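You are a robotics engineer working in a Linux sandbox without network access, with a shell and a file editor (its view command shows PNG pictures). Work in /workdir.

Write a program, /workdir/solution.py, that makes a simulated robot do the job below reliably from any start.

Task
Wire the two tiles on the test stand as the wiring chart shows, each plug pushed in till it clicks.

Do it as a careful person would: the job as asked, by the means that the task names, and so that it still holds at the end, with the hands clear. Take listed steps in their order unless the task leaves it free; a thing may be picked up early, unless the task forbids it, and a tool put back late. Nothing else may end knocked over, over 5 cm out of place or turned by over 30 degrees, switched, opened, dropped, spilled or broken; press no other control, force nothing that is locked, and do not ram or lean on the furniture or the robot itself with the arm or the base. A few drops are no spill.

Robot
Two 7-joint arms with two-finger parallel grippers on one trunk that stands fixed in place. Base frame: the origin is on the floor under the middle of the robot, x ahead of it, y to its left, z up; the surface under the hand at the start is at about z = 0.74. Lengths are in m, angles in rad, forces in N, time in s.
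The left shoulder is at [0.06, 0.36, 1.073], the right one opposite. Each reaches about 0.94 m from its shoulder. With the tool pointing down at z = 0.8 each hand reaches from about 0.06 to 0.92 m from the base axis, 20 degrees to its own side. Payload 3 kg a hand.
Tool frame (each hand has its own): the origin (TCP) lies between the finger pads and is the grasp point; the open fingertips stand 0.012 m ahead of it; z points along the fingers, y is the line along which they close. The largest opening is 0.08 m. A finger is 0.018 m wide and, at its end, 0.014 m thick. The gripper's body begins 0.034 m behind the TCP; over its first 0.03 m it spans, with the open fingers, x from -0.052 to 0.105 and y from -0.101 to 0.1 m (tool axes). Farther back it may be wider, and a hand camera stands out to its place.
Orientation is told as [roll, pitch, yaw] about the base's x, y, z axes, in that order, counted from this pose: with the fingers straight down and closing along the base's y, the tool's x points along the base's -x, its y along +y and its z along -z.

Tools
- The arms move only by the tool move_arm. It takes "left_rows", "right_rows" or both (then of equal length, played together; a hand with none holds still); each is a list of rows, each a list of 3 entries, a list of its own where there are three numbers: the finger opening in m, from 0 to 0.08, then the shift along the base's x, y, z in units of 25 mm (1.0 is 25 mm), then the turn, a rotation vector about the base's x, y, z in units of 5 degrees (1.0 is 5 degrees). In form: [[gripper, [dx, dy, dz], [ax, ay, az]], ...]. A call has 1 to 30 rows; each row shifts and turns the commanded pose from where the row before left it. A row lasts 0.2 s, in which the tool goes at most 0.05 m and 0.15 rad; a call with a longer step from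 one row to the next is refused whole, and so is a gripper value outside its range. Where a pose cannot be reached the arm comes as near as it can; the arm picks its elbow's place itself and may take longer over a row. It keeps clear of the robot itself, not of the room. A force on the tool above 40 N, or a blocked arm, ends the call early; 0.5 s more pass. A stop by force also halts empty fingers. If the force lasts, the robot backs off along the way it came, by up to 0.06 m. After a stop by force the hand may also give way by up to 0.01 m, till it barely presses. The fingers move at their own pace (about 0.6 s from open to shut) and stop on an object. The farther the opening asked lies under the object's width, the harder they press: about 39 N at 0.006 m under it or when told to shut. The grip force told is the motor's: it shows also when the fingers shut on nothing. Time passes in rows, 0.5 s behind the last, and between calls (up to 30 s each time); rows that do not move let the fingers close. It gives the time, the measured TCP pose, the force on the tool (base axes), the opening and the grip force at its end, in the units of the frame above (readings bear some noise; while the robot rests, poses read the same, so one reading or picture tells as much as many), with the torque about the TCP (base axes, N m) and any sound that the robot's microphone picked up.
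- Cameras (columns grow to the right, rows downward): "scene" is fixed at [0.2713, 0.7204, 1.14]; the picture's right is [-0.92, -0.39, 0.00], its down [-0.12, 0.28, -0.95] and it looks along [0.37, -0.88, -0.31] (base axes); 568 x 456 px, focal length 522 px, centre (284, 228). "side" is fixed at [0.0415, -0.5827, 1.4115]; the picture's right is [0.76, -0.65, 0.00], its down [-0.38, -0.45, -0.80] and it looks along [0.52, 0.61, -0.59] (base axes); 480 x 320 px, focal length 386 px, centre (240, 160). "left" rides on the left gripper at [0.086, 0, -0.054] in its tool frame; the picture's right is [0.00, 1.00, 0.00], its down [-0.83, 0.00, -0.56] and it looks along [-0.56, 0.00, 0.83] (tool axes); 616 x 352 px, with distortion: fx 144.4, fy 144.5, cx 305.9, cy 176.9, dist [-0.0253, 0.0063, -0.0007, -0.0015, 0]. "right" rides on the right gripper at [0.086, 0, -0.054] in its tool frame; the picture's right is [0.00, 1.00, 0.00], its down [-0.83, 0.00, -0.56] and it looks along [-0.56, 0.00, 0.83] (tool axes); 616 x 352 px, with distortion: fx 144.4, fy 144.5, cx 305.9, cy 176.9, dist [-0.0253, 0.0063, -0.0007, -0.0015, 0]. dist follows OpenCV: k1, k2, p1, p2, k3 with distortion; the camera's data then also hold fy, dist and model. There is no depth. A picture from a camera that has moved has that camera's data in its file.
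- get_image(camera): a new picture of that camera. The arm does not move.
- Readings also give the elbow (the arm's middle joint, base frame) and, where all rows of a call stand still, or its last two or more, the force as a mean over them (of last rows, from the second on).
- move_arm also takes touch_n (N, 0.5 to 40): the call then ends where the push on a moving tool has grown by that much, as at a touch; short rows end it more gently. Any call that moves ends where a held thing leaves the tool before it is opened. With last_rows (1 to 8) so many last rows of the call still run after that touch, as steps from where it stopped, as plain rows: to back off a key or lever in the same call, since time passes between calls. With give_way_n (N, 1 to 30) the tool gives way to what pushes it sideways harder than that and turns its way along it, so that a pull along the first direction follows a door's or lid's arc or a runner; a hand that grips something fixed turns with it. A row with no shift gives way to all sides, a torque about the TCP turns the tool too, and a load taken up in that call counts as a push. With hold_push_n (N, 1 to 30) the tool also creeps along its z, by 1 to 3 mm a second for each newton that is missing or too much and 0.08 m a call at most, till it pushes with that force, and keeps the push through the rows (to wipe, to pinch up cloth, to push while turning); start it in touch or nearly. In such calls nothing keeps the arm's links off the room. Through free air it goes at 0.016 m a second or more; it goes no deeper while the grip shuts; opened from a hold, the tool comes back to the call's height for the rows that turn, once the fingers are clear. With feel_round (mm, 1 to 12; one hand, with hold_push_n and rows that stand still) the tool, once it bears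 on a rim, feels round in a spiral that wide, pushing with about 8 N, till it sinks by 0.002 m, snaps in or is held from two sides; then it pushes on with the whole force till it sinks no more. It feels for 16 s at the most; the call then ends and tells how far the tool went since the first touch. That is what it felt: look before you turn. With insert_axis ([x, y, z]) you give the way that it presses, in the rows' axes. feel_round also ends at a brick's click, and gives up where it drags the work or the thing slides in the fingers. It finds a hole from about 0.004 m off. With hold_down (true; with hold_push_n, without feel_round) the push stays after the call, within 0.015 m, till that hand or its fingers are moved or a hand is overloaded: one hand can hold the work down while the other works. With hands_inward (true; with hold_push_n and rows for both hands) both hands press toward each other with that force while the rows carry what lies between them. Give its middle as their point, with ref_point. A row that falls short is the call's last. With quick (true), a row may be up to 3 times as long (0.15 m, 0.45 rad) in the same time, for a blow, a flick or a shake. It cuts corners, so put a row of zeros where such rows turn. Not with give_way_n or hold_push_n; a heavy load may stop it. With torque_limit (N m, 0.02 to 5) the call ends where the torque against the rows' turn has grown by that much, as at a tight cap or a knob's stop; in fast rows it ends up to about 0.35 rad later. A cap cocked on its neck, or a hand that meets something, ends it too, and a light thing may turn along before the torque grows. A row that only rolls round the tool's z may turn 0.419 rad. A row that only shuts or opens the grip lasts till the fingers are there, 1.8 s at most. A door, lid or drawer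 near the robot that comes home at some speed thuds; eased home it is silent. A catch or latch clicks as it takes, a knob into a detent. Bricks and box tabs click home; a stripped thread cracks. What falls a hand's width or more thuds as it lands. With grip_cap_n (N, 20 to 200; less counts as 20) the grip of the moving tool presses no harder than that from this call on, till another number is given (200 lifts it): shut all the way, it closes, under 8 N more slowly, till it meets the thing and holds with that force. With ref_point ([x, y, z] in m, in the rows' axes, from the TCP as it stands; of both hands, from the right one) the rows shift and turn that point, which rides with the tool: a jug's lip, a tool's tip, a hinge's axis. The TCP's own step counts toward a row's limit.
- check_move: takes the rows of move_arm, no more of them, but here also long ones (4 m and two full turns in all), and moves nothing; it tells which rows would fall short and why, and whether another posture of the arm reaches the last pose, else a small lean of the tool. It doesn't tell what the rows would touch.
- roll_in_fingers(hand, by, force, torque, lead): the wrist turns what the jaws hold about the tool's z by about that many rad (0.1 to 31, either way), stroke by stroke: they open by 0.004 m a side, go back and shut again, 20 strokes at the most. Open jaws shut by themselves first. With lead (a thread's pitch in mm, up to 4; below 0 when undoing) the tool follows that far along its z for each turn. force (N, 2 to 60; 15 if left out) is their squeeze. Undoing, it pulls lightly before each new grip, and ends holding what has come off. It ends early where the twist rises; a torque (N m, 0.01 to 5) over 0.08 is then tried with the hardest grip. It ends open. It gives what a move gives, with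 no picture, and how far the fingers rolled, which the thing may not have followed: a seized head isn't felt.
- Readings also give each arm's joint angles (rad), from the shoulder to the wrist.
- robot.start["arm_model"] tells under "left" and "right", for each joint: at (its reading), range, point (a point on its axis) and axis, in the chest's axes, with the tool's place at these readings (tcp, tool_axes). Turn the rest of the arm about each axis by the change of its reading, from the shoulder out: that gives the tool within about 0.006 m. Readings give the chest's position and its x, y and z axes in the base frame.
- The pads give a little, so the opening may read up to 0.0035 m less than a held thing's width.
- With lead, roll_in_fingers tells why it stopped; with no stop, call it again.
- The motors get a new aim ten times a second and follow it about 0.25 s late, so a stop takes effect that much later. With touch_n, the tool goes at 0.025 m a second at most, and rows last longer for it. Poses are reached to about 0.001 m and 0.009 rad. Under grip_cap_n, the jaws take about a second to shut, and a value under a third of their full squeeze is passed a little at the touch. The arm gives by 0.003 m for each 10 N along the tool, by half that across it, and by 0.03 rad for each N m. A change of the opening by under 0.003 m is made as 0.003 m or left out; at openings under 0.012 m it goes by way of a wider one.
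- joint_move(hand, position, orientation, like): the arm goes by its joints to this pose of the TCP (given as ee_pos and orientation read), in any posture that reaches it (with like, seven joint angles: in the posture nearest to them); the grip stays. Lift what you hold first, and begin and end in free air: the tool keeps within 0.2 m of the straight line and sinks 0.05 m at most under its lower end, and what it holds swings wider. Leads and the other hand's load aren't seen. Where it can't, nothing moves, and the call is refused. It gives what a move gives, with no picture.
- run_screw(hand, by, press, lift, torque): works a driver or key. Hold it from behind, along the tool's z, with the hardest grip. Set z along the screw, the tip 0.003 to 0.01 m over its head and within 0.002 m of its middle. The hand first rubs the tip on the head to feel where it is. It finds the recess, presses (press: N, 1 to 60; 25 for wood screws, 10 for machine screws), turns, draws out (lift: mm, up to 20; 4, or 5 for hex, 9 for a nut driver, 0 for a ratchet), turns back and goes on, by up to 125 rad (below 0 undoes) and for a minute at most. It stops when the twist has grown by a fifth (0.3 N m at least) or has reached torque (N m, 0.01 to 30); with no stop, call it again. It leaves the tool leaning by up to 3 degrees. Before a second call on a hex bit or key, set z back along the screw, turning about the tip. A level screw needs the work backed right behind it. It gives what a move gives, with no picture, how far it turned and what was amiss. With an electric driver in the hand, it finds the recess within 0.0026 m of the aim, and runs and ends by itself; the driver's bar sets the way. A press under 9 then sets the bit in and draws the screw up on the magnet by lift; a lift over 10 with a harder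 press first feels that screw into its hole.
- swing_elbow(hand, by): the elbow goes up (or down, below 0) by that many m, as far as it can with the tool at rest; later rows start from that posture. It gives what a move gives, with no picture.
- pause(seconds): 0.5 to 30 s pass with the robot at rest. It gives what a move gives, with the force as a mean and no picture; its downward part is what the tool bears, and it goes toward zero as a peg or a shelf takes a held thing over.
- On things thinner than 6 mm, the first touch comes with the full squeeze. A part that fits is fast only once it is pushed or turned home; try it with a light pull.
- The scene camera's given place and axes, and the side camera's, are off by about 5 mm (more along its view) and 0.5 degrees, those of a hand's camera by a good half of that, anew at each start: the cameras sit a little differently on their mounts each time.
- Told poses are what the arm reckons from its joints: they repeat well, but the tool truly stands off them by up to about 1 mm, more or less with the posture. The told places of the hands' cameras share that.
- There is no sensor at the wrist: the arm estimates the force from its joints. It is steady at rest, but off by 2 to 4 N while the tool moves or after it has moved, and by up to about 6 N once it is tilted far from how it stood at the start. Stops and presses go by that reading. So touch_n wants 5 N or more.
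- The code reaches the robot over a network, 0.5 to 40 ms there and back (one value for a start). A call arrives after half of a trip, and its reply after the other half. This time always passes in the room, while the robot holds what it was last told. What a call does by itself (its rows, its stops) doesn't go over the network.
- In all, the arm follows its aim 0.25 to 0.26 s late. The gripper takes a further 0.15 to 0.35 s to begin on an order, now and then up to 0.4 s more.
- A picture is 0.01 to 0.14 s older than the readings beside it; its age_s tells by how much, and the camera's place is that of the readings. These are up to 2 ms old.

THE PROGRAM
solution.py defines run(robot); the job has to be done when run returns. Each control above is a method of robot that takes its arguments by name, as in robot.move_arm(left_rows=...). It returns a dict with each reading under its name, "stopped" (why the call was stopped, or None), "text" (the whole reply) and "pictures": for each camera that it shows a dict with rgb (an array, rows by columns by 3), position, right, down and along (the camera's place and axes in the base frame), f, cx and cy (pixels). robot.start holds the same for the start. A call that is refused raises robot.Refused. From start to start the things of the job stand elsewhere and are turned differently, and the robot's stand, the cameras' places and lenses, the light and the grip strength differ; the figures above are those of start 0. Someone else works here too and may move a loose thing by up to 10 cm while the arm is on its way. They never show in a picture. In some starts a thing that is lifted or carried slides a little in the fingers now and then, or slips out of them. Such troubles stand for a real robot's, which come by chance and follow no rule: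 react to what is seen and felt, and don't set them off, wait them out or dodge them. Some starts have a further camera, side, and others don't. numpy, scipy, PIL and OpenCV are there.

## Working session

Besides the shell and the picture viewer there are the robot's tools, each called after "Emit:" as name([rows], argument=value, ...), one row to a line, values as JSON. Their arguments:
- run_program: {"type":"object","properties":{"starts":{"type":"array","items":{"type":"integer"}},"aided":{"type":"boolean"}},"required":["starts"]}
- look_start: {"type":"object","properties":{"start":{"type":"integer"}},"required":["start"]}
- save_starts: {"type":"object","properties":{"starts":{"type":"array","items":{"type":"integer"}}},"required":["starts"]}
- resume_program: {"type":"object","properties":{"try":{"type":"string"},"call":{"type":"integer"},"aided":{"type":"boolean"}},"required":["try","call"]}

Start 0 reads:
time_s: 0.0
left_ee_pos: [0.4911, 0.1931, 1.1235]
left_orientation: [0.0, 0.0, 0.0]
left_force: [0.0, 0.0, 0.0]
left_torque: [0.0, 0.0, 0.0]
left_width: 0.0801
left_gripper_force: 0.0
left_joint angles: [0.204, -0.297, 0.15, 2.251, 0.047, 1.185, 0.33]
left_elbow: [0.043, 0.3511, 1.3991]
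right_ee_pos: [0.4874, -0.2262, 1.0864]
right_orientation: [0.001, 0.0, -0.002]
right_force: [0.0, 0.0, 0.0]
right_torque: [0.0, 0.0, 0.0]
right_width: 0.0801
right_gripper_force: 0.0
right_joint angles: [0.141, -0.316, 0.152, 2.367, 0.054, 1.087, 0.262]
right_elbow: [0.038, -0.3511, 1.3991]
chest position: [-0.0, -0.0001, 1.073]
chest axes: [[1.0, -0.0002, 0.0], [0.0002, 1.0, 0.0], [0.0, 0.0, 1.0]]
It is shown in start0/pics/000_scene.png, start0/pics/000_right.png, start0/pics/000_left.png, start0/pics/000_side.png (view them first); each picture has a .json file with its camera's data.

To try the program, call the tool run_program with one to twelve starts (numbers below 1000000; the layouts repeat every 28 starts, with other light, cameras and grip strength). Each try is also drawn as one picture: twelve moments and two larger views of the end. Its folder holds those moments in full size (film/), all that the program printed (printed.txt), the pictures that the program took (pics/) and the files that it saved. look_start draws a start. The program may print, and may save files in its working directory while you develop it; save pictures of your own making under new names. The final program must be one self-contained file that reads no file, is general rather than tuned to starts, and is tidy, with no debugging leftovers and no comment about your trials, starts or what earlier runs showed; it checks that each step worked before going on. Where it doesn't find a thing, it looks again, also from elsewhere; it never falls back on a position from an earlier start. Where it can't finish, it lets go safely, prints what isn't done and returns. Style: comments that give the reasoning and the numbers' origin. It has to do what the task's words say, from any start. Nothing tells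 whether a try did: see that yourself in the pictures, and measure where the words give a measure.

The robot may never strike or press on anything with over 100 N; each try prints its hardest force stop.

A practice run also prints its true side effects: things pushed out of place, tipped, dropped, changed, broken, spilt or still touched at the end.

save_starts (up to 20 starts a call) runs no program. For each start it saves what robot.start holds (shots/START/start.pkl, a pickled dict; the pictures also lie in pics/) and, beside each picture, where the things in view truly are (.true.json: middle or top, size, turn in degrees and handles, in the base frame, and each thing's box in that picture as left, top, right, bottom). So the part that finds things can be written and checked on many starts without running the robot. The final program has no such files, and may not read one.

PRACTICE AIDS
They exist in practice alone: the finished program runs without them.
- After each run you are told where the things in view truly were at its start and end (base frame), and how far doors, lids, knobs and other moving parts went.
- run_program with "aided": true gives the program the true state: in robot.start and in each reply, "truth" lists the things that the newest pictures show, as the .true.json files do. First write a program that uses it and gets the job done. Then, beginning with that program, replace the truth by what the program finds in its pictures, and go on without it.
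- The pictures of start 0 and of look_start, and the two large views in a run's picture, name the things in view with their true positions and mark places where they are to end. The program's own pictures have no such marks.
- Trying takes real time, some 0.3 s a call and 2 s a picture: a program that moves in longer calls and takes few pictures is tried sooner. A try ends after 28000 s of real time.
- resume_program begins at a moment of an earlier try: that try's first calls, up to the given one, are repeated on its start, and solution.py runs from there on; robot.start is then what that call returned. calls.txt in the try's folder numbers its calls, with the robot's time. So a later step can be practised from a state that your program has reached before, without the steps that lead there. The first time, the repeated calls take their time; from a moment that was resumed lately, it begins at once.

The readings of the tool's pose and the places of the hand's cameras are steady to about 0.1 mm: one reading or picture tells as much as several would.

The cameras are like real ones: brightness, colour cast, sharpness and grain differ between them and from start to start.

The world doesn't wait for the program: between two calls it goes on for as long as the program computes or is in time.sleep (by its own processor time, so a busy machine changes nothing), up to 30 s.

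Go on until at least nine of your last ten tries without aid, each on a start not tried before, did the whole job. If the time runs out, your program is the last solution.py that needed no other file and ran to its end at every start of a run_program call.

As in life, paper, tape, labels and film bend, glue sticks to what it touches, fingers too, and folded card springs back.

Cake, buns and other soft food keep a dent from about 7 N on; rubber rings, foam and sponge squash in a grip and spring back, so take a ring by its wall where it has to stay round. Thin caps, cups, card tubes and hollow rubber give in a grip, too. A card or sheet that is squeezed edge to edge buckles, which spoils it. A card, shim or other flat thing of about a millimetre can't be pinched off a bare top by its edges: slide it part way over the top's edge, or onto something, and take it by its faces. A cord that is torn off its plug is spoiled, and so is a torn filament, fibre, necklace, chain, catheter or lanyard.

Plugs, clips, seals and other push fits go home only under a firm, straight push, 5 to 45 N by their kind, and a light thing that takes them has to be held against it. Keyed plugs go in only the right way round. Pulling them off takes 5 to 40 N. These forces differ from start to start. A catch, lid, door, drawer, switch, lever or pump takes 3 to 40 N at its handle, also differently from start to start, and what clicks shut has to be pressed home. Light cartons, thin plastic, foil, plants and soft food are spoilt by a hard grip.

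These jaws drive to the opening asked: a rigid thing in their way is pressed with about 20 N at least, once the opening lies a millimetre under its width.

```bash
cd /workdir; ls -laR . | head -50; for f in start0/pics/*.json; do echo $f; cat $f; echo; done; nproc; python3 -c "import cv2, scipy, numpy; print(cv2.__version__, scipy.__version__, numpy.__version__)"
```

```text
.:
total 16
drwxr-xr-x  4 agent agent 4096 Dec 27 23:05 .
drwxr-xr-x 22 root  root  4096 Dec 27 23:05 ..
drwxr-xr-x  2 agent agent 4096 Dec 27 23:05 pics
drwxr-xr-x  3 agent agent 4096 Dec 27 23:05 start0

./pics:
total 8
drwxr-xr-x 2 agent agent 4096 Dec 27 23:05 .
drwxr-xr-x 4 agent agent 4096 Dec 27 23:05 ..

./start0:
total 12
drwxr-xr-x 3 agent agent 4096 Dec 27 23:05 .
drwxr-xr-x 4 agent agent 4096 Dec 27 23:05 ..
drwxr-xr-x 2 agent agent 4096 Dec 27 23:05 pics

./start0/pics:
total 1244
drwxr-xr-x 2 agent agent   4096 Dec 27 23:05 .
drwxr-xr-x 3 agent agent   4096 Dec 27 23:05 ..
-rw-r--r-- 1 agent agent    276 Jan  1  1970 000_left.json
-rw-r--r-- 1 agent agent 350589 Jan  1  1970 000_left.png
-rw-r--r-- 1 agent agent    276 Jan  1  1970 000_right.json
-rw-r--r-- 1 agent agent 345011 Jan  1  1970 000_right.png
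-rw-r--r-- 1 agent agent    195 Jan  1  1970 000_scene.json
-rw-r--r-- 1 agent agent 320672 Jan  1  1970 000_scene.png
-rw-r--r-- 1 agent agent    199 Jan  1  1970 000_side.json
-rw-r--r-- 1 agent agent 224310 Jan  1  1970 000_side.png
start0/pics/000_left.json
{"position": [0.4031, 0.1929, 1.1773], "right": [0.001, 1.0, -0.0008], "down": [0.8274, -0.0003, 0.5616], "along": [0.5616, -0.0012, -0.8274], "f": 144.4, "cx": 305.9, "cy": 176.9, "fy": 144.5, "dist": [-0.0253, 0.0063, -0.0007, -0.0015, 0], "model": "radial", "age_s": 0.111}
start0/pics/000_right.json
{"position": [0.4018, -0.2252, 1.1424], "right": [0.0022, 1.0, 0.0006], "down": [0.8271, -0.002, 0.5621], "along": [0.5621, -0.0007, -0.8271], "f": 144.4, "cx": 305.9, "cy": 176.9, "fy": 144.5, "dist": [-0.0253, 0.0063, -0.0007, -0.0015, 0], "model": "radial", "age_s": 0.102}
start0/pics/000_scene.json
{"position": [0.2713, 0.7204, 1.14], "right": [-0.922, -0.3872, 0.0], "down": [-0.119, 0.2834, -0.9516], "along": [0.3685, -0.8773, -0.3074], "f": 522.4, "cx": 284.0, "cy": 228.0, "age_s": 0.095}
start0/pics/000_side.json
{"position": [0.0415, -0.5827, 1.4115], "right": [0.7625, -0.6469, 0.0], "down": [-0.3845, -0.4533, -0.8042], "along": [0.5202, 0.6132, -0.5944], "f": 386.4, "cx": 240.0, "cy": 160.0, "age_s": 0.113}
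2
4.12.0 1.16.1 2.3.5
```

View /workdir/start0/pics/000_scene.png

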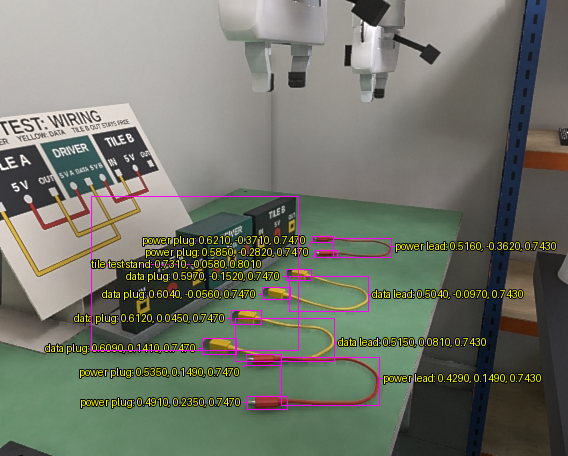

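View /workdir/start0/pics/000_right.png

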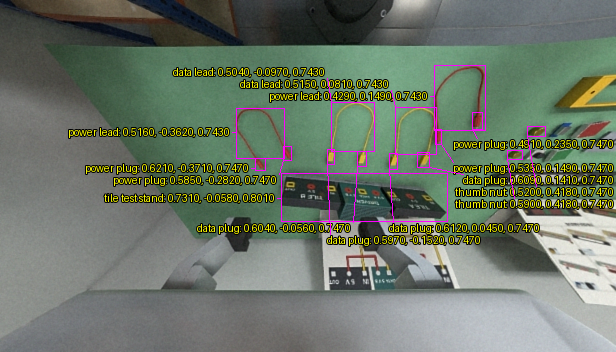

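View /workdir/start0/pics/000_left.png

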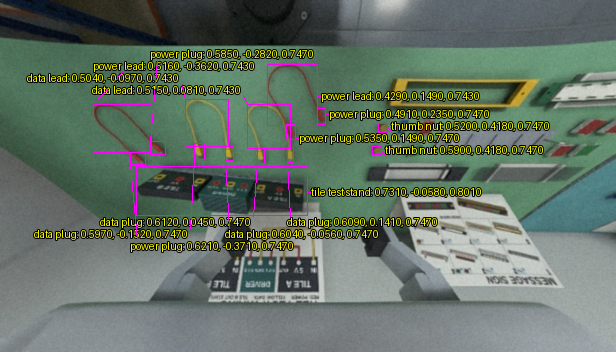

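View /workdir/start0/pics/000_side.png

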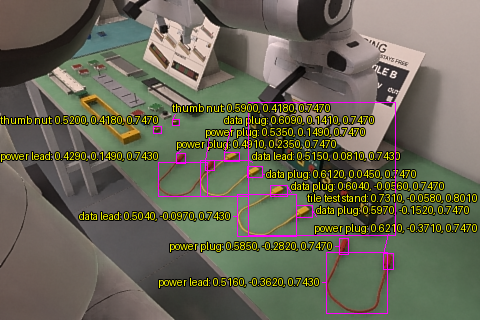

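Emit:
save_starts(starts=[0,1,2,3,4,5,6,7,8,9,10,11,12,13,14,15,16,17,18,19])

```text
shots/0: start.pkl, pics/000_scene.true.json, pics/000_right.true.json, pics/000_left.true.json, pics/000_side.true.json
shots/1: start.pkl, pics/000_scene.true.json, pics/000_right.true.json, pics/000_left.true.json, pics/000_side.true.json
shots/2: start.pkl, pics/000_scene.true.json, pics/000_right.true.json, pics/000_left.true.json, pics/000_side.true.json
shots/3: start.pkl, pics/000_scene.true.json, pics/000_right.true.json, pics/000_left.true.json, pics/000_side.true.json
shots/4: start.pkl, pics/000_scene.true.json, pics/000_right.true.json, pics/000_left.true.json, pics/000_side.true.json
shots/5: start.pkl, pics/000_scene.true.json, pics/000_right.true.json, pics/000_left.true.json, pics/000_side.true.json
shots/6: start.pkl, pics/000_scene.true.json, pics/000_right.true.json, pics/000_left.true.json, pics/000_side.true.json
shots/7: start.pkl, pics/000_scene.true.json, pics/000_right.true.json, pics/000_left.true.json, pics/000_side.true.json
shots/8: start.pkl, pics/000_scene.true.json, pics/000_right.true.json, pics/000_left.true.json, pics/000_side.true.json
shots/9: start.pkl, pics/000_scene.true.json, pics/000_right.true.json, pics/000_left.true.json, pics/000_side.true.json
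shots/10: start.pkl, pics/000_scene.true.json, pics/000_right.true.json, pics/000_left.true.json, pics/000_side.true.json
shots/11: start.pkl, pics/000_scene.true.json, pics/000_right.true.json, pics/000_left.true.json, pics/000_side.true.json
shots/12: start.pkl, pics/000_scene.true.json, pics/000_right.true.json, pics/000_left.true.json, pics/000_side.true.json
shots/13: start.pkl, pics/000_scene.true.json, pics/000_right.true.json, pics/000_left.true.json, pics/000_side.true.json
shots/14: start.pkl, pics/000_scene.true.json, pics/000_right.true.json, pics/000_left.true.json, pics/000_side.true.json
shots/15: start.pkl, pics/000_scene.true.json, pics/000_right.true.json, pics/000_left.true.json, pics/000_side.true.json
shots/16: start.pkl, pics/000_scene.true.json, pics/000_right.true.json, pics/000_left.true.json, pics/000_side.true.json
shots/17: start.pkl, pics/000_scene.true.json, pics/000_right.true.json, pics/000_left.true.json, pics/000_side.true.json
shots/18: start.pkl, pics/000_scene.true.json, pics/000_right.true.json, pics/000_left.true.json, pics/000_side.true.json
shots/19: start.pkl, pics/000_scene.true.json, pics/000_right.true.json, pics/000_left.true.json, pics/000_side.true.json
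```

Emit:
save_starts(starts=[20,21,22,23,24,25,26,27])

```text
shots/20: start.pkl, pics/000_scene.true.json, pics/000_right.true.json, pics/000_left.true.json, pics/000_side.true.json
shots/21: start.pkl, pics/000_scene.true.json, pics/000_right.true.json, pics/000_left.true.json, pics/000_side.true.json
shots/22: start.pkl, pics/000_scene.true.json, pics/000_right.true.json, pics/000_left.true.json, pics/000_side.true.json
shots/23: start.pkl, pics/000_scene.true.json, pics/000_right.true.json, pics/000_left.true.json, pics/000_side.true.json
shots/24: start.pkl, pics/000_scene.true.json, pics/000_right.true.json, pics/000_left.true.json, pics/000_side.true.json
shots/25: start.pkl, pics/000_scene.true.json, pics/000_right.true.json, pics/000_left.true.json, pics/000_side.true.json
shots/26: start.pkl, pics/000_scene.true.json, pics/000_right.true.json, pics/000_left.true.json, pics/000_side.true.json
shots/27: start.pkl, pics/000_scene.true.json, pics/000_right.true.json, pics/000_left.true.json, pics/000_side.true.json
```

```bash
cd /workdir; ls shots/0 shots/0/pics; cat shots/0/pics/000_right.true.json; python3 -c "
import pickle
d=pickle.load(open('shots/0/start.pkl','rb'))
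for k,v in d.items():
    if k=='pictures':
        for c,p in v.items(): print(c,{a:(b if a!='rgb' else b.shape) for a,b in p.items()})
    else: print(k,':',v)
"
```

```text
shots/0:
pics
start.pkl

shots/0/pics:
000_left.json
000_left.png
000_left.true.json
000_right.json
000_right.png
000_right.true.json
000_scene.json
000_scene.png
000_scene.true.json
000_side.json
000_side.png
000_side.true.json
{"time_s": 0.0, "things": [{"name": "power lead", "centre": [0.429, 0.149, 0.743], "corners": [[0.515, 0.139, 0.747], [0.472, 0.225, 0.747], [0.377, 0.164, 0.742], [0.41, 0.099, 0.742]], "top_z": 0.747, "box": [434, 65, 485, 130]}, {"name": "power plug", "centre": [0.491, 0.235, 0.747], "size": [0.014, 0.014, 0.048], "yaw": -63.0, "tilt": 90, "foot_top_z": [0.74, 0.754], "box": [472, 112, 482, 129]}, {"name": "power plug", "centre": [0.535, 0.149, 0.747], "size": [0.014, 0.014, 0.048], "yaw": -63.0, "tilt": 90, "foot_top_z": [0.74, 0.754], "box": [435, 129, 441, 144]}, {"name": "data lead", "centre": [0.515, 0.081, 0.743], "corners": [[0.588, 0.045, 0.747], [0.585, 0.141, 0.747], [0.473, 0.106, 0.742], [0.48, 0.034, 0.742]], "top_z": 0.747, "box": [395, 107, 436, 154]}, {"name": "data plug", "centre": [0.609, 0.141, 0.747], "size": [0.016, 0.014, 0.051], "yaw": -88.0, "tilt": 90, "foot_top_z": [0.74, 0.754], "box": [417, 152, 429, 167]}, {"name": "data plug", "centre": [0.612, 0.045, 0.747], "size": [0.016, 0.014, 0.051], "yaw": -88.0, "tilt": 90, "foot_top_z": [0.74, 0.754], "box": [389, 153, 397, 169]}, {"name": "data lead", "centre": [0.504, -0.097, 0.743], "corners": [[0.58, -0.054, 0.747], [0.467, -0.058, 0.742], [0.466, -0.134, 0.742], [0.574, -0.15, 0.747]], "top_z": 0.747, "box": [331, 102, 374, 151]}, {"name": "data plug", "centre": [0.604, -0.056, 0.747], "size":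 [0.016, 0.014, 0.051], "yaw": -94.0, "tilt": 90, "foot_top_z": [0.74, 0.754], "box": [357, 151, 366, 166]}, {"name": "data plug", "centre": [0.597, -0.152, 0.747], "size": [0.016, 0.014, 0.051], "yaw": -94.0, "tilt": 90, "foot_top_z": [0.74, 0.754], "box": [327, 149, 334, 164]}, {"name": "power lead", "centre": [0.516, -0.362, 0.743], "corners": [[0.601, -0.379, 0.747], [0.565, -0.291, 0.747], [0.465, -0.344, 0.742], [0.493, -0.411, 0.742]], "top_z": 0.747, "box": [236, 108, 284, 158]}, {"name": "power plug", "centre": [0.585, -0.282, 0.747], "size": [0.014, 0.014, 0.048], "yaw": -68.0, "tilt": 90, "foot_top_z": [0.74, 0.754], "box": [283, 146, 291, 160]}, {"name": "power plug", "centre": [0.621, -0.371, 0.747], "size": [0.014, 0.014, 0.048], "yaw": -68.0, "tilt": 90, "foot_top_z": [0.74, 0.754], "box": [255, 158, 265, 170]}, {"name": "tile test stand", "centre": [0.731, -0.058, 0.801], "size": [0.5, 0.085, 0.122], "yaw": -97.0, "tilt": 0, "foot_top_z": [0.74, 0.862], "box": [281, 173, 447, 221]}, {"name": "thumb nut", "centre": [0.52, 0.418, 0.747], "size": [0.022, 0.022, 0.015], "yaw": -90.0, "tilt": 0, "foot_top_z": [0.74, 0.755], "box": [527, 126, 545, 136]}, {"name": "thumb nut", "centre": [0.59, 0.418, 0.747], "size": [0.022, 0.022, 0.015], "yaw": -90.0, "tilt": 0, "foot_top_z": [0.74, 0.755], "box": [507, 150, 522, 159]}]}stopped : None
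text : time_s: 0.0
left_ee_pos: [0.4911, 0.1931, 1.1235]
left_orientation: [0.0, 0.0, 0.0]
left_force: [0.0, 0.0, 0.0]
left_torque: [0.0, 0.0, 0.0]
left_width: 0.0801
left_gripper_force: 0.0
left_joint angles: [0.204, -0.297, 0.15, 2.251, 0.047, 1.185, 0.33]
left_elbow: [0.043, 0.3511, 1.3991]
right_ee_pos: [0.4874, -0.2262, 1.0864]
right_orientation: [0.001, 0.0, -0.002]
right_force: [0.0, 0.0, 0.0]
right_torque: [0.0, 0.0, 0.0]
right_width: 0.0801
right_gripper_force: 0.0
right_joint angles: [0.141, -0.316, 0.152, 2.367, 0.054, 1.087, 0.262]
right_elbow: [0.038, -0.3511, 1.3991]
chest position: [-0.0, -0.0001, 1.073]
chest axes: [[1.0, -0.0002, 0.0], [0.0002, 1.0, 0.0], [0.0, 0.0, 1.0]]
time_s : 0.0
left_ee_pos : [0.4911, 0.1931, 1.1235]
left_orientation : [0.0, 0.0, 0.0]
left_force : [0.0, 0.0, 0.0]
left_torque : [0.0, 0.0, 0.0]
left_width : 0.0801
left_gripper_force : 0.0
left_joint angles : [0.204, -0.297, 0.15, 2.251, 0.047, 1.185, 0.33]
left_elbow : [0.043, 0.3511, 1.3991]
right_ee_pos : [0.4874, -0.2262, 1.0864]
right_orientation : [0.001, 0.0, -0.002]
right_force : [0.0, 0.0, 0.0]
right_torque : [0.0, 0.0, 0.0]
right_width : 0.0801
right_gripper_force : 0.0
right_joint angles : [0.141, -0.316, 0.152, 2.367, 0.054, 1.087, 0.262]
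right_elbow : [0.038, -0.3511, 1.3991]
chest position : [-0.0, -0.0001, 1.073]
chest axes : [[1.0, -0.0002, 0.0], [0.0002, 1.0, 0.0], [0.0, 0.0, 1.0]]
scene {'position': array([0.2713, 0.7204, 1.14  ]), 'right': array([-0.922 , -0.3872,  0.    ]), 'down': array([-0.119 ,  0.2834, -0.9516]), 'along': array([ 0.3685, -0.8773, -0.3074]), 'f': 522.4, 'cx': 284.0, 'cy': 228.0, 'age_s': 0.095, 'rgb': (456, 568, 3)}
right {'position': array([ 0.4018, -0.2252,  1.1424]), 'right': array([2.2e-03, 1.0e+00, 6.0e-04]), 'down': array([ 0.8271, -0.002 ,  0.5621]), 'along': array([ 5.621e-01, -7.000e-04, -8.271e-01]), 'f': 144.4, 'cx': 305.9, 'cy': 176.9, 'fy': 144.5, 'dist': array([-0.0253,  0.0063, -0.0007, -0.0015,  0.    ]), 'model': 'radial', 'age_s': 0.102, 'rgb': (352, 616, 3)}
left {'position': array([0.4031, 0.1929, 1.1773]), 'right': array([ 1.e-03,  1.e+00, -8.e-04]), 'down': array([ 8.274e-01, -3.000e-04,  5.616e-01]), 'along': array([ 0.5616, -0.0012, -0.8274]), 'f': 144.4, 'cx': 305.9, 'cy': 176.9, 'fy': 144.5, 'dist': array([-0.0253,  0.0063, -0.0007, -0.0015,  0.    ]), 'model': 'radial', 'age_s': 0.111, 'rgb': (352, 616, 3)}
side {'position': array([ 0.0415, -0.5827,  1.4115]), 'right': array([ 0.7625, -0.6469,  0.    ]), 'down': array([-0.3845, -0.4533, -0.8042]), 'along': array([ 0.5202,  0.6132, -0.5944]), 'f': 386.4, 'cx': 240.0, 'cy': 160.0, 'age_s': 0.113, 'rgb': (320, 480, 3)}
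arm_model : {'left': {'at': [0.20455, -0.29723, 0.15027, 2.252, 0.04765, 1.18438, 0.33039], 'range': [[-2.86234, 2.86234], [-1.72788, 1.72788], [-2.86234, 2.86234], [0.10472, 3.03687], [-2.86234, 2.86234], [-0.57596, 3.12414], [-3.64774, 2.07694]], 'point': [[0.06, 0.36, 0.0], [0.06, 0.36, 0.0], [-0.0306, 0.3788, 0.3021], [0.0433, 0.3509, 0.326], [0.4078, 0.2217, 0.2575], [0.4078, 0.2217, 0.2575], [0.491, 0.1931, 0.1505]], 'axis': [[0.0, 0.0, -1.0], [0.2032, 0.9791, 0.0], [0.2867, -0.0595, -0.9562], [0.341, 0.939, 0.0438], [-0.876, 0.3005, 0.3772], [0.3244, 0.9459, -0.0003], [0.0005, 0.0002, 1.0]], 'slides': [False, False, False, False, False, False, False], 'tcp': [0.4909, 0.1931, 0.0505], 'tool_axes': [[-1.0, 0.0, 0.0005], [0.0, 1.0, -0.0002], [-0.0005, -0.0002, -1.0]]}, 'right': {'at': [0.14155, -0.31521, 0.15115, 2.36632, 0.05393, 1.08734, 0.26145], 'range': [[-2.86234, 2.86234], [-1.72788, 1.72788], [-2.86234, 2.86234], [0.10472, 3.03687], [-2.86234, 2.86234], [-0.57596, 3.12414], [-3.64774, 2.07694]], 'point': [[0.06, -0.36, 0.0], [0.06, -0.36, 0.0], [-0.037, -0.3738, 0.3004], [0.038, -0.3506, 0.3257], [0.4024, -0.2489, 0.2203], [0.4024, -0.2489, 0.2203], [0.4875, -0.2261, 0.1134]], 'axis': [[0.0, 0.0, 1.0], [-0.141, 0.99, 0.0], [-0.307, -0.0437, 0.9507], [-0.2811, 0.9585, -0.0467], [0.8557, 0.2283, -0.4644], [-0.2573, 0.9663, 0.0011], [0.0001, 0.0011, -1.0]], 'slides': [False, False, False, False, False, False, False], 'tcp': [0.4875, -0.226, 0.0134], 'tool_axes': [[-1.0, 0.0012, -0.0001], [0.0012, 1.0, 0.0011], [0.0001, 0.0011, -1.0]]}}
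```

```bash
cd /workdir; mkdir -p v; cat > sum.py <<'E'
import json,pickle,glob
for s in range(28):
    T={}
    for f in sorted(glob.glob(f'shots/{s}/pics/*.true.json')):
        for t in json.load(open(f))['things']:
            T[(t['name'],tuple(t['centre']))]=t
    d=pickle.load(open(f'shots/{s}/start.pkl','rb'))
    print('== ',s,list(d['pictures']),d['left_ee_pos'],d['right_ee_pos'],d['left_orientation'],d['chest position'],d['pictures']['left']['f'],d['pictures']['left']['rgb'].shape, d['pictures']['scene']['position'])
    for k,t in sorted(T.items()):
        if 'lead' in k[0]: continue
        print('   ',t['name'],t['centre'],t.get('size'),t.get('yaw'),t.get('tilt'))
E
python3 sum.py | head -150
python3 - <<'E'
import cv2,numpy as np
for k in range(0,28,6):
    ims=[cv2.imread(f'/workdir/shots/{s}/pics/000_scene.png') for s in range(k,min(k+6,28))]
    ims=[cv2.resize(i,(568,456)) for i in ims]
    while len(ims)<6: ims.append(ims[0]*0)
    cv2.imwrite(f'/workdir/v/scene{k}.png',np.vstack([np.hstack(ims[:3]),np.hstack(ims[3:])]))
E
```

```text
==  0 ['scene', 'right', 'left', 'side'] [0.4911, 0.1931, 1.1235] [0.4874, -0.2262, 1.0864] [0.0, 0.0, 0.0] [-0.0, -0.0001, 1.073] 144.4 (352, 616, 3) [0.2713 0.7204 1.14  ]
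    data plug [0.597, -0.152, 0.747] [0.016, 0.014, 0.051] -94.0 90
    data plug [0.604, -0.056, 0.747] [0.016, 0.014, 0.051] -94.0 90
    data plug [0.609, 0.141, 0.747] [0.016, 0.014, 0.051] -88.0 90
    data plug [0.612, 0.045, 0.747] [0.016, 0.014, 0.051] -88.0 90
    power plug [0.491, 0.235, 0.747] [0.014, 0.014, 0.048] -63.0 90
    power plug [0.535, 0.149, 0.747] [0.014, 0.014, 0.048] -63.0 90
    power plug [0.585, -0.282, 0.747] [0.014, 0.014, 0.048] -68.0 90
    power plug [0.621, -0.371, 0.747] [0.014, 0.014, 0.048] -68.0 90
    thumb nut [0.52, 0.418, 0.747] [0.022, 0.022, 0.015] -90.0 0
    thumb nut [0.59, 0.418, 0.747] [0.022, 0.022, 0.015] -90.0 0
    tile test stand [0.731, -0.058, 0.801] [0.5, 0.085, 0.122] -97.0 0
==  1 ['scene', 'right', 'left', 'side'] [0.5191, 0.1489, 1.0423] [0.5254, -0.2285, 1.147] [0.0, 0.0, -0.002] [-0.0002, -0.0001, 1.0731] 144.4 (352, 616, 3) [0.3884 0.7472 1.2164]
    controller card [0.518, 0.48, 0.747] [0.02, 0.038, 0.014] -90.0 0
    data plug [0.533, -0.091, 0.747] [0.016, 0.014, 0.051] -103.0 89
    data plug [0.554, 0.003, 0.747] [0.016, 0.014, 0.051] -102.0 90
    data plug [0.579, -0.154, 0.747] [0.016, 0.014, 0.051] -107.0 90
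    data plug [0.606, -0.062, 0.747] [0.016, 0.014, 0.051] -107.0 90
    power plug [0.554, -0.342, 0.747] [0.014, 0.014, 0.048] -123.0 90
    power plug [0.588, 0.198, 0.747] [0.014, 0.014, 0.048] -117.0 90
    power plug [0.607, -0.262, 0.747] [0.014, 0.014, 0.048] -123.0 90
    power plug [0.631, 0.283, 0.747] [0.014, 0.014, 0.048] -117.0 90
    thumb nut [0.52, 0.418, 0.747] [0.022, 0.022, 0.015] -90.0 0
    thumb nut [0.59, 0.418, 0.747] [0.022, 0.022, 0.015] -90.0 0
    tile test stand [0.742, -0.008, 0.801] [0.5, 0.085, 0.122] -83.0 0
==  2 ['scene', 'right', 'left', 'side'] [0.5068, 0.2059, 1.1261] [0.5811, -0.188, 1.0864] [0.0, 0.0, 0.0] [-0.0001, -0.0, 1.0731] 144.4 (352, 616, 3) [0.0772 0.7401 1.2336]
    data plug [0.496, 0.07, 0.747] [0.016, 0.014, 0.051] -89.0 88
    data plug [0.497, -0.026, 0.747] [0.016, 0.014, 0.051] -89.0 90
    data plug [0.57, 0.054, 0.747] [0.016, 0.014, 0.051] -91.0 90
    data plug [0.571, 0.15, 0.747] [0.016, 0.014, 0.051] -91.0 90
    power plug [0.49, 0.32, 0.747] [0.014, 0.014, 0.048] -60.0 90
    power plug [0.538, 0.237, 0.747] [0.014, 0.014, 0.048] -60.0 90
    power plug [0.68, -0.252, 0.747] [0.014, 0.014, 0.048] -83.0 90
    power plug [0.691, -0.347, 0.747] [0.014, 0.014, 0.048] -83.0 90
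    tile test stand [0.68, 0.042, 0.801] [0.5, 0.085, 0.122] -85.0 0
    wiring chart [0.87, 0.039, 0.898] [0.42, 0.193, 0.315] -91.0 0
==  3 ['scene', 'right', 'left', 'side'] [0.5979, 0.2691, 1.0438] [0.5532, -0.2174, 1.1423] [0.0, 0.0, 0.0] [-0.0001, 0.0, 1.073] 144.4 (352, 616, 3) [ 0.4571 -0.7705  1.2866]
    buzzer [0.69, 0.48, 0.753] [0.018, 0.018, 0.015] -90.0 0
    controller card [0.618, 0.48, 0.747] [0.02, 0.038, 0.014] -90.0 0
    data plug [0.699, -0.061, 0.747] [0.016, 0.014, 0.051] -92.0 90
    data plug [0.7, -0.157, 0.747] [0.016, 0.014, 0.051] -92.0 90
    data plug [0.7, 0.138, 0.747] [0.016, 0.014, 0.051] -85.0 90
    data plug [0.709, 0.042, 0.747] [0.016, 0.014, 0.051] -85.0 90
    power plug [0.625, 0.144, 0.747] [0.014, 0.014, 0.048] -83.0 90
    power plug [0.634, 0.048, 0.747] [0.014, 0.014, 0.048] -83.0 88
    power plug [0.692, -0.205, 0.747] [0.014, 0.014, 0.048] -102.0 90
    power plug [0.71, -0.111, 0.747] [0.014, 0.014, 0.048] -99.0 90
    thumb nut [0.62, 0.418, 0.747] [0.022, 0.022, 0.015] -90.0 0
    thumb nut [0.69, 0.418, 0.747] [0.022, 0.022, 0.015] -90.0 0
==  4 ['scene', 'right', 'left', 'side'] [0.5707, 0.2355, 1.1522] [0.5423, -0.2615, 1.071] [0.0, -0.002, 0.002] [-0.0, 0.0, 1.0729] 144.4 (352, 616, 3) [0.2989 0.7733 1.1675]
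    data plug [0.645, -0.121, 0.747] [0.016, 0.014, 0.051] -92.0 90
    data plug [0.649, -0.025, 0.747] [0.016, 0.014, 0.051] -92.0 90
    data plug [0.711, 0.071, 0.747] [0.016, 0.014, 0.051] -83.0 90
    data plug [0.722, -0.025, 0.747] [0.016, 0.014, 0.051] -83.0 90
    power plug [0.652, -0.298, 0.747] [0.014, 0.014, 0.048] -104.0 90
    power plug [0.674, -0.205, 0.747] [0.014, 0.014, 0.048] -104.0 90
    power plug [0.76, 0.242, 0.747] [0.014, 0.014, 0.048] -115.0 90
    power plug [0.8, 0.329, 0.747] [0.014, 0.014, 0.048] -115.0 90
    thumb nut [0.62, 0.418, 0.747] [0.022, 0.022, 0.015] -90.0 0
==  5 ['scene', 'right', 'left', 'side'] [0.5565, 0.1186, 1.0846] [0.4531, -0.3164, 1.0428] [0.0, 0.0, 0.0] [0.0, -0.0001, 1.0728] 144.4 (352, 616, 3) [0.2371 0.6227 1.4228]
    data plug [0.587, -0.039, 0.747] [0.016, 0.014, 0.051] -97.0 90
    data plug [0.599, 0.056, 0.747] [0.016, 0.014, 0.051] -97.0 90
    data plug [0.604, -0.086, 0.747] [0.016, 0.014, 0.051] -72.0 90
    data plug [0.633, -0.177, 0.747] [0.016, 0.014, 0.051] -72.0 90
    power plug [0.545, -0.359, 0.747] [0.014, 0.014, 0.048] -100.0 90
    power plug [0.562, -0.264, 0.747] [0.014, 0.014, 0.048] -100.0 90
    power plug [0.704, 0.197, 0.747] [0.014, 0.014, 0.048] -95.0 90
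    power plug [0.712, 0.293, 0.747] [0.014, 0.014, 0.048] -95.0 90
    thumb nut [0.52, 0.368, 0.747] [0.022, 0.022, 0.015] -90.0 0
    thumb nut [0.59, 0.368, 0.747] [0.022, 0.022, 0.015] -90.0 0
    tile test stand [0.756, -0.078, 0.801] [0.5, 0.085, 0.122] -91.0 0
==  6 ['scene', 'right', 'left', 'side'] [0.5065, 0.2189, 1.0951] [0.563, -0.2339, 1.1015] [0.0, 0.0, 0.0] [-0.0001, -0.0001, 1.073] 144.4 (352, 616, 3) [0.4317 0.7886 1.269 ]
    data plug [0.66, -0.056, 0.747] [0.016, 0.014, 0.051] -98.0 90
    data plug [0.665, -0.113, 0.747] [0.016, 0.014, 0.051] -90.0 90
    data plug [0.665, -0.017, 0.747] [0.016, 0.014, 0.051] -90.0 90
    data plug [0.672, 0.04, 0.747] [0.016, 0.014, 0.051] -97.0 90
    power plug [0.608, 0.348, 0.747] [0.014, 0.014, 0.048] -67.0 90
    power plug [0.61, -0.196, 0.747] [0.014, 0.014, 0.048] -81.0 90
    power plug [0.626, -0.291, 0.747] [0.014, 0.014, 0.048] -81.0 90
    power plug [0.645, 0.259, 0.747] [0.014, 0.014, 0.048] -67.0 90
    thumb nut [0.57, 0.468, 0.747] [0.022, 0.022, 0.015] -90.0 0
    thumb nut [0.64, 0.468, 0.747] [0.022, 0.022, 0.015] -90.0 0
    tile test stand [0.777, 0.069, 0.801] [0.5, 0.085, 0.122] -95.0 0
==  7 ['scene', 'right', 'left', 'side'] [0.5976, 0.1136, 1.1491] [0.4749, -0.3609, 1.1181] [0.0, 0.002, 0.0] [0.0001, 0.0, 1.0729] 144.4 (352, 616, 3) [0.318  0.6571 1.2684]
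    data plug [0.531, -0.201, 0.747] [0.016, 0.014, 0.051] -96.0 90
    data plug [0.541, -0.106, 0.747] [0.016, 0.014, 0.051] -96.0 90
    data plug [0.563, 0.044, 0.747] [0.016, 0.014, 0.051] -88.0 90
    data plug [0.565, -0.051, 0.747] [0.016, 0.014, 0.051] -88.0 90
    power plug [0.467, 0.221, 0.747] [0.014, 0.014, 0.048] -76.0 90
    power plug [0.491, 0.129, 0.747] [0.014, 0.014, 0.048] -76.0 90
    power plug [0.504, -0.4, 0.747] [0.014, 0.014, 0.048] -117.0 90
    power plug [0.547, -0.315, 0.747] [0.014, 0.014, 0.048] -117.0 90
    tile test stand [0.681, -0.067, 0.801] [0.5, 0.085, 0.122] -89.0 0
    wiring chart [0.866, -0.089, 0.898] [0.42, 0.193, 0.315] -88.0 0
==  8 ['scene', 'right', 'left', 'side'] [0.6165, 0.2415, 1.1424] [0.5219, -0.2577, 1.1189] [0.002, 0.0, -0.002] [0.0, 0.0002, 1.0733] 144.4 (352, 616, 3) [0.3167 0.7057 1.2467]
    data plug [0.603, -0.165, 0.747] [0.016, 0.014, 0.051] -117.0 90
    data plug [0.647, -0.08, 0.747] [0.016, 0.014, 0.051] -118.0 90
    data plug [0.657, 0.117, 0.747] [0.016, 0.014, 0.051] -88.0 90
    data plug [0.66, 0.021, 0.747] [0.016, 0.014, 0.051] -88.0 90
    power plug [0.515, 0.152, 0.747] [0.014, 0.014, 0.048] -96.0 90
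    power plug [0.526, 0.247, 0.747] [0.014, 0.014, 0.048] -97.0 90
    power plug [0.573, -0.313, 0.747] [0.014, 0.014, 0.048] -90.0 90
    power plug [0.573, -0.217, 0.747] [0.014, 0.014, 0.048] -90.0 90
    thumb nut [0.52, 0.418, 0.747] [0.022, 0.022, 0.015] -90.0 0
    thumb nut [0.59, 0.418, 0.747] [0.022, 0.022, 0.015] -90.0 0
    tile test stand [0.75, -0.071, 0.801] [0.5, 0.085, 0.122] -91.0 0
==  9 ['scene', 'right', 'left', 'side'] [0.4634, 0.2227, 1.1283] [0.4968, -0.1597, 1.1047] [0.0, -0.002, -0.002] [0.0, 0.0, 1.0731] 144.4 (352, 616, 3) [0.2382 0.7023 1.2412]
    data plug [0.619, -0.048, 0.747] [0.016, 0.014, 0.051] -70.0 90
    data plug [0.652, -0.138, 0.747] [0.016, 0.014, 0.051] -70.0 90
    data plug [0.661, 0.145, 0.747] [0.016, 0.014, 0.051] -81.0 90
    data plug [0.676, 0.05, 0.747] [0.016, 0.014, 0.051] -81.0 90
    power plug [0.584, 0.195, 0.747] [0.014, 0.014, 0.048] -117.0 90
    power plug [0.601, -0.3, 0.747] [0.014, 0.014, 0.048] -102.0 90
    power plug [0.621, -0.206, 0.747] [0.014, 0.014, 0.048] -102.0 90
    power plug [0.628, 0.28, 0.747] [0.014, 0.014, 0.048] -118.0 90
    tile test stand [0.794, -0.005, 0.801] [0.5, 0.085, 0.122] -85.0 0
==  10 ['scene', 'right', 'left', 'side'] [0.4756, 0.218, 1.0981] [0.5275, -0.2393, 1.0993] [-0.002, 0.002, 0.001] [0.0001, 0.0001, 1.0731] 144.4 (352, 616, 3) [ 0.3631 -0.8255  1.1382]
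    data plug [0.644, 0.148, 0.747] [0.016, 0.014, 0.051] -81.0 90
    data plug [0.659, 0.053, 0.747] [0.016, 0.014, 0.051] -81.0 90
    data plug [0.67, -0.047, 0.747] [0.016, 0.014, 0.051] -89.0 90
    data plug [0.672, -0.143, 0.747] [0.016, 0.014, 0.051] -89.0 90
    power plug [0.612, 0.328, 0.747] [0.014, 0.014, 0.048] -68.0 90
    power plug [0.648, 0.239, 0.747] [0.014, 0.014, 0.048] -68.0 90
    power plug [0.727, -0.246, 0.747] [0.014, 0.014, 0.048] -88.0 90
    power plug [0.731, -0.341, 0.747] [0.014, 0.014, 0.048] -88.0 90
    thumb nut [0.57, 0.468, 0.747] [0.022, 0.022, 0.015] -90.0 0
==  11 ['scene', 'right', 'left', 'side'] [0.6361, 0.2416, 1.1235] [0.4934, -0.147, 1.1352] [-0.003, -0.002, 0.007] [0.0, 0.0, 1.0731] 144.4 (352, 616, 3) [0.3581 0.8302 1.1003]
    data plug [0.583, 0.015, 0.747] [0.016, 0.014, 0.051] -117.0 90
    data plug [0.627, 0.101, 0.747] [0.016, 0.014, 0.051] -117.0 90
    data plug [0.645, -0.123, 0.747] [0.016, 0.014, 0.051] -118.0 90
    data plug [0.69, -0.038, 0.747] [0.016, 0.014, 0.051] -118.0 90
    power plug [0.558, -0.272, 0.747] [0.014, 0.014, 0.048] -126.0 90
    power plug [0.614, -0.194, 0.747] [0.014, 0.014, 0.048] -126.0 90
    power plug [0.642, 0.266, 0.747] [0.014, 0.014, 0.048] -118.0 90
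    power plug [0.687, 0.35, 0.747] [0.014, 0.014, 0.048] -118.0 90
    thumb nut [0.57, 0.468, 0.747] [0.022, 0.022, 0.015] -90.0 0
    thumb nut [0.64, 0.468, 0.747] [0.022, 0.022, 0.015] -90.0 0
    tile test stand [0.786, 0.014, 0.801] [0.5, 0.085, 0.122] -87.0 0
==  12 ['scene', 'right', 'left', 'side'] [0.6133, 0.2652, 1.1032] [0.6385, -0.2616, 1.0807] [0.0, 0.0, 0.0] [-0.0002, -0.0001, 1.0729] 144.4 (352, 616, 3) [0.1936 0.6702 1.209 ]
    controller card [0.618, 0.53, 0.747] [0.02, 0.038, 0.014] -90.0 0
    data plug [0.704, 0.003, 0.747] [0.016, 0.014, 0.051] -78.0 90
    data plug [0.724, -0.091, 0.747] [0.016, 0.014, 0.051] -78.0 90
    data plug [0.729, 0.128, 0.747] [0.016, 0.014, 0.051] -93.0 90
    data plug [0.735, 0.223, 0.747] [0.016, 0.014, 0.051] -93.0 90
    power plug [0.609, 0.198, 0.747] [0.014, 0.014, 0.048] -67.0 90
    power plug [0.647, 0.11, 0.747] [0.014, 0.014, 0.048] -67.0 90
    power plug [0.8, -0.251, 0.747] [0.014, 0.014, 0.048] -89.0 90
    power plug [0.802, -0.347, 0.747] [0.014, 0.014, 0.048] -89.0 90
    thumb nut [0.62, 0.468, 0.747] [0.022, 0.022, 0.015] -90.0 0
    thumb nut [0.69, 0.468, 0.747] [0.022, 0.022, 0.015] -90.0 0Traceback (most recent call last):
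  File "/workdir/sum.py", line 11, in <module>
    print('   ',t['name'],t['centre'],t.get('size'),t.get('yaw'),t.get('tilt'))
    ~~~~~^^^^^^^^^^^^^^^^^^^^^^^^^^^^^^^^^^^^^^^^^^^^^^^^^^^^^^^^^^^^^^^^^^^^^^
BrokenPipeError: [Errno 32] Broken pipe
```

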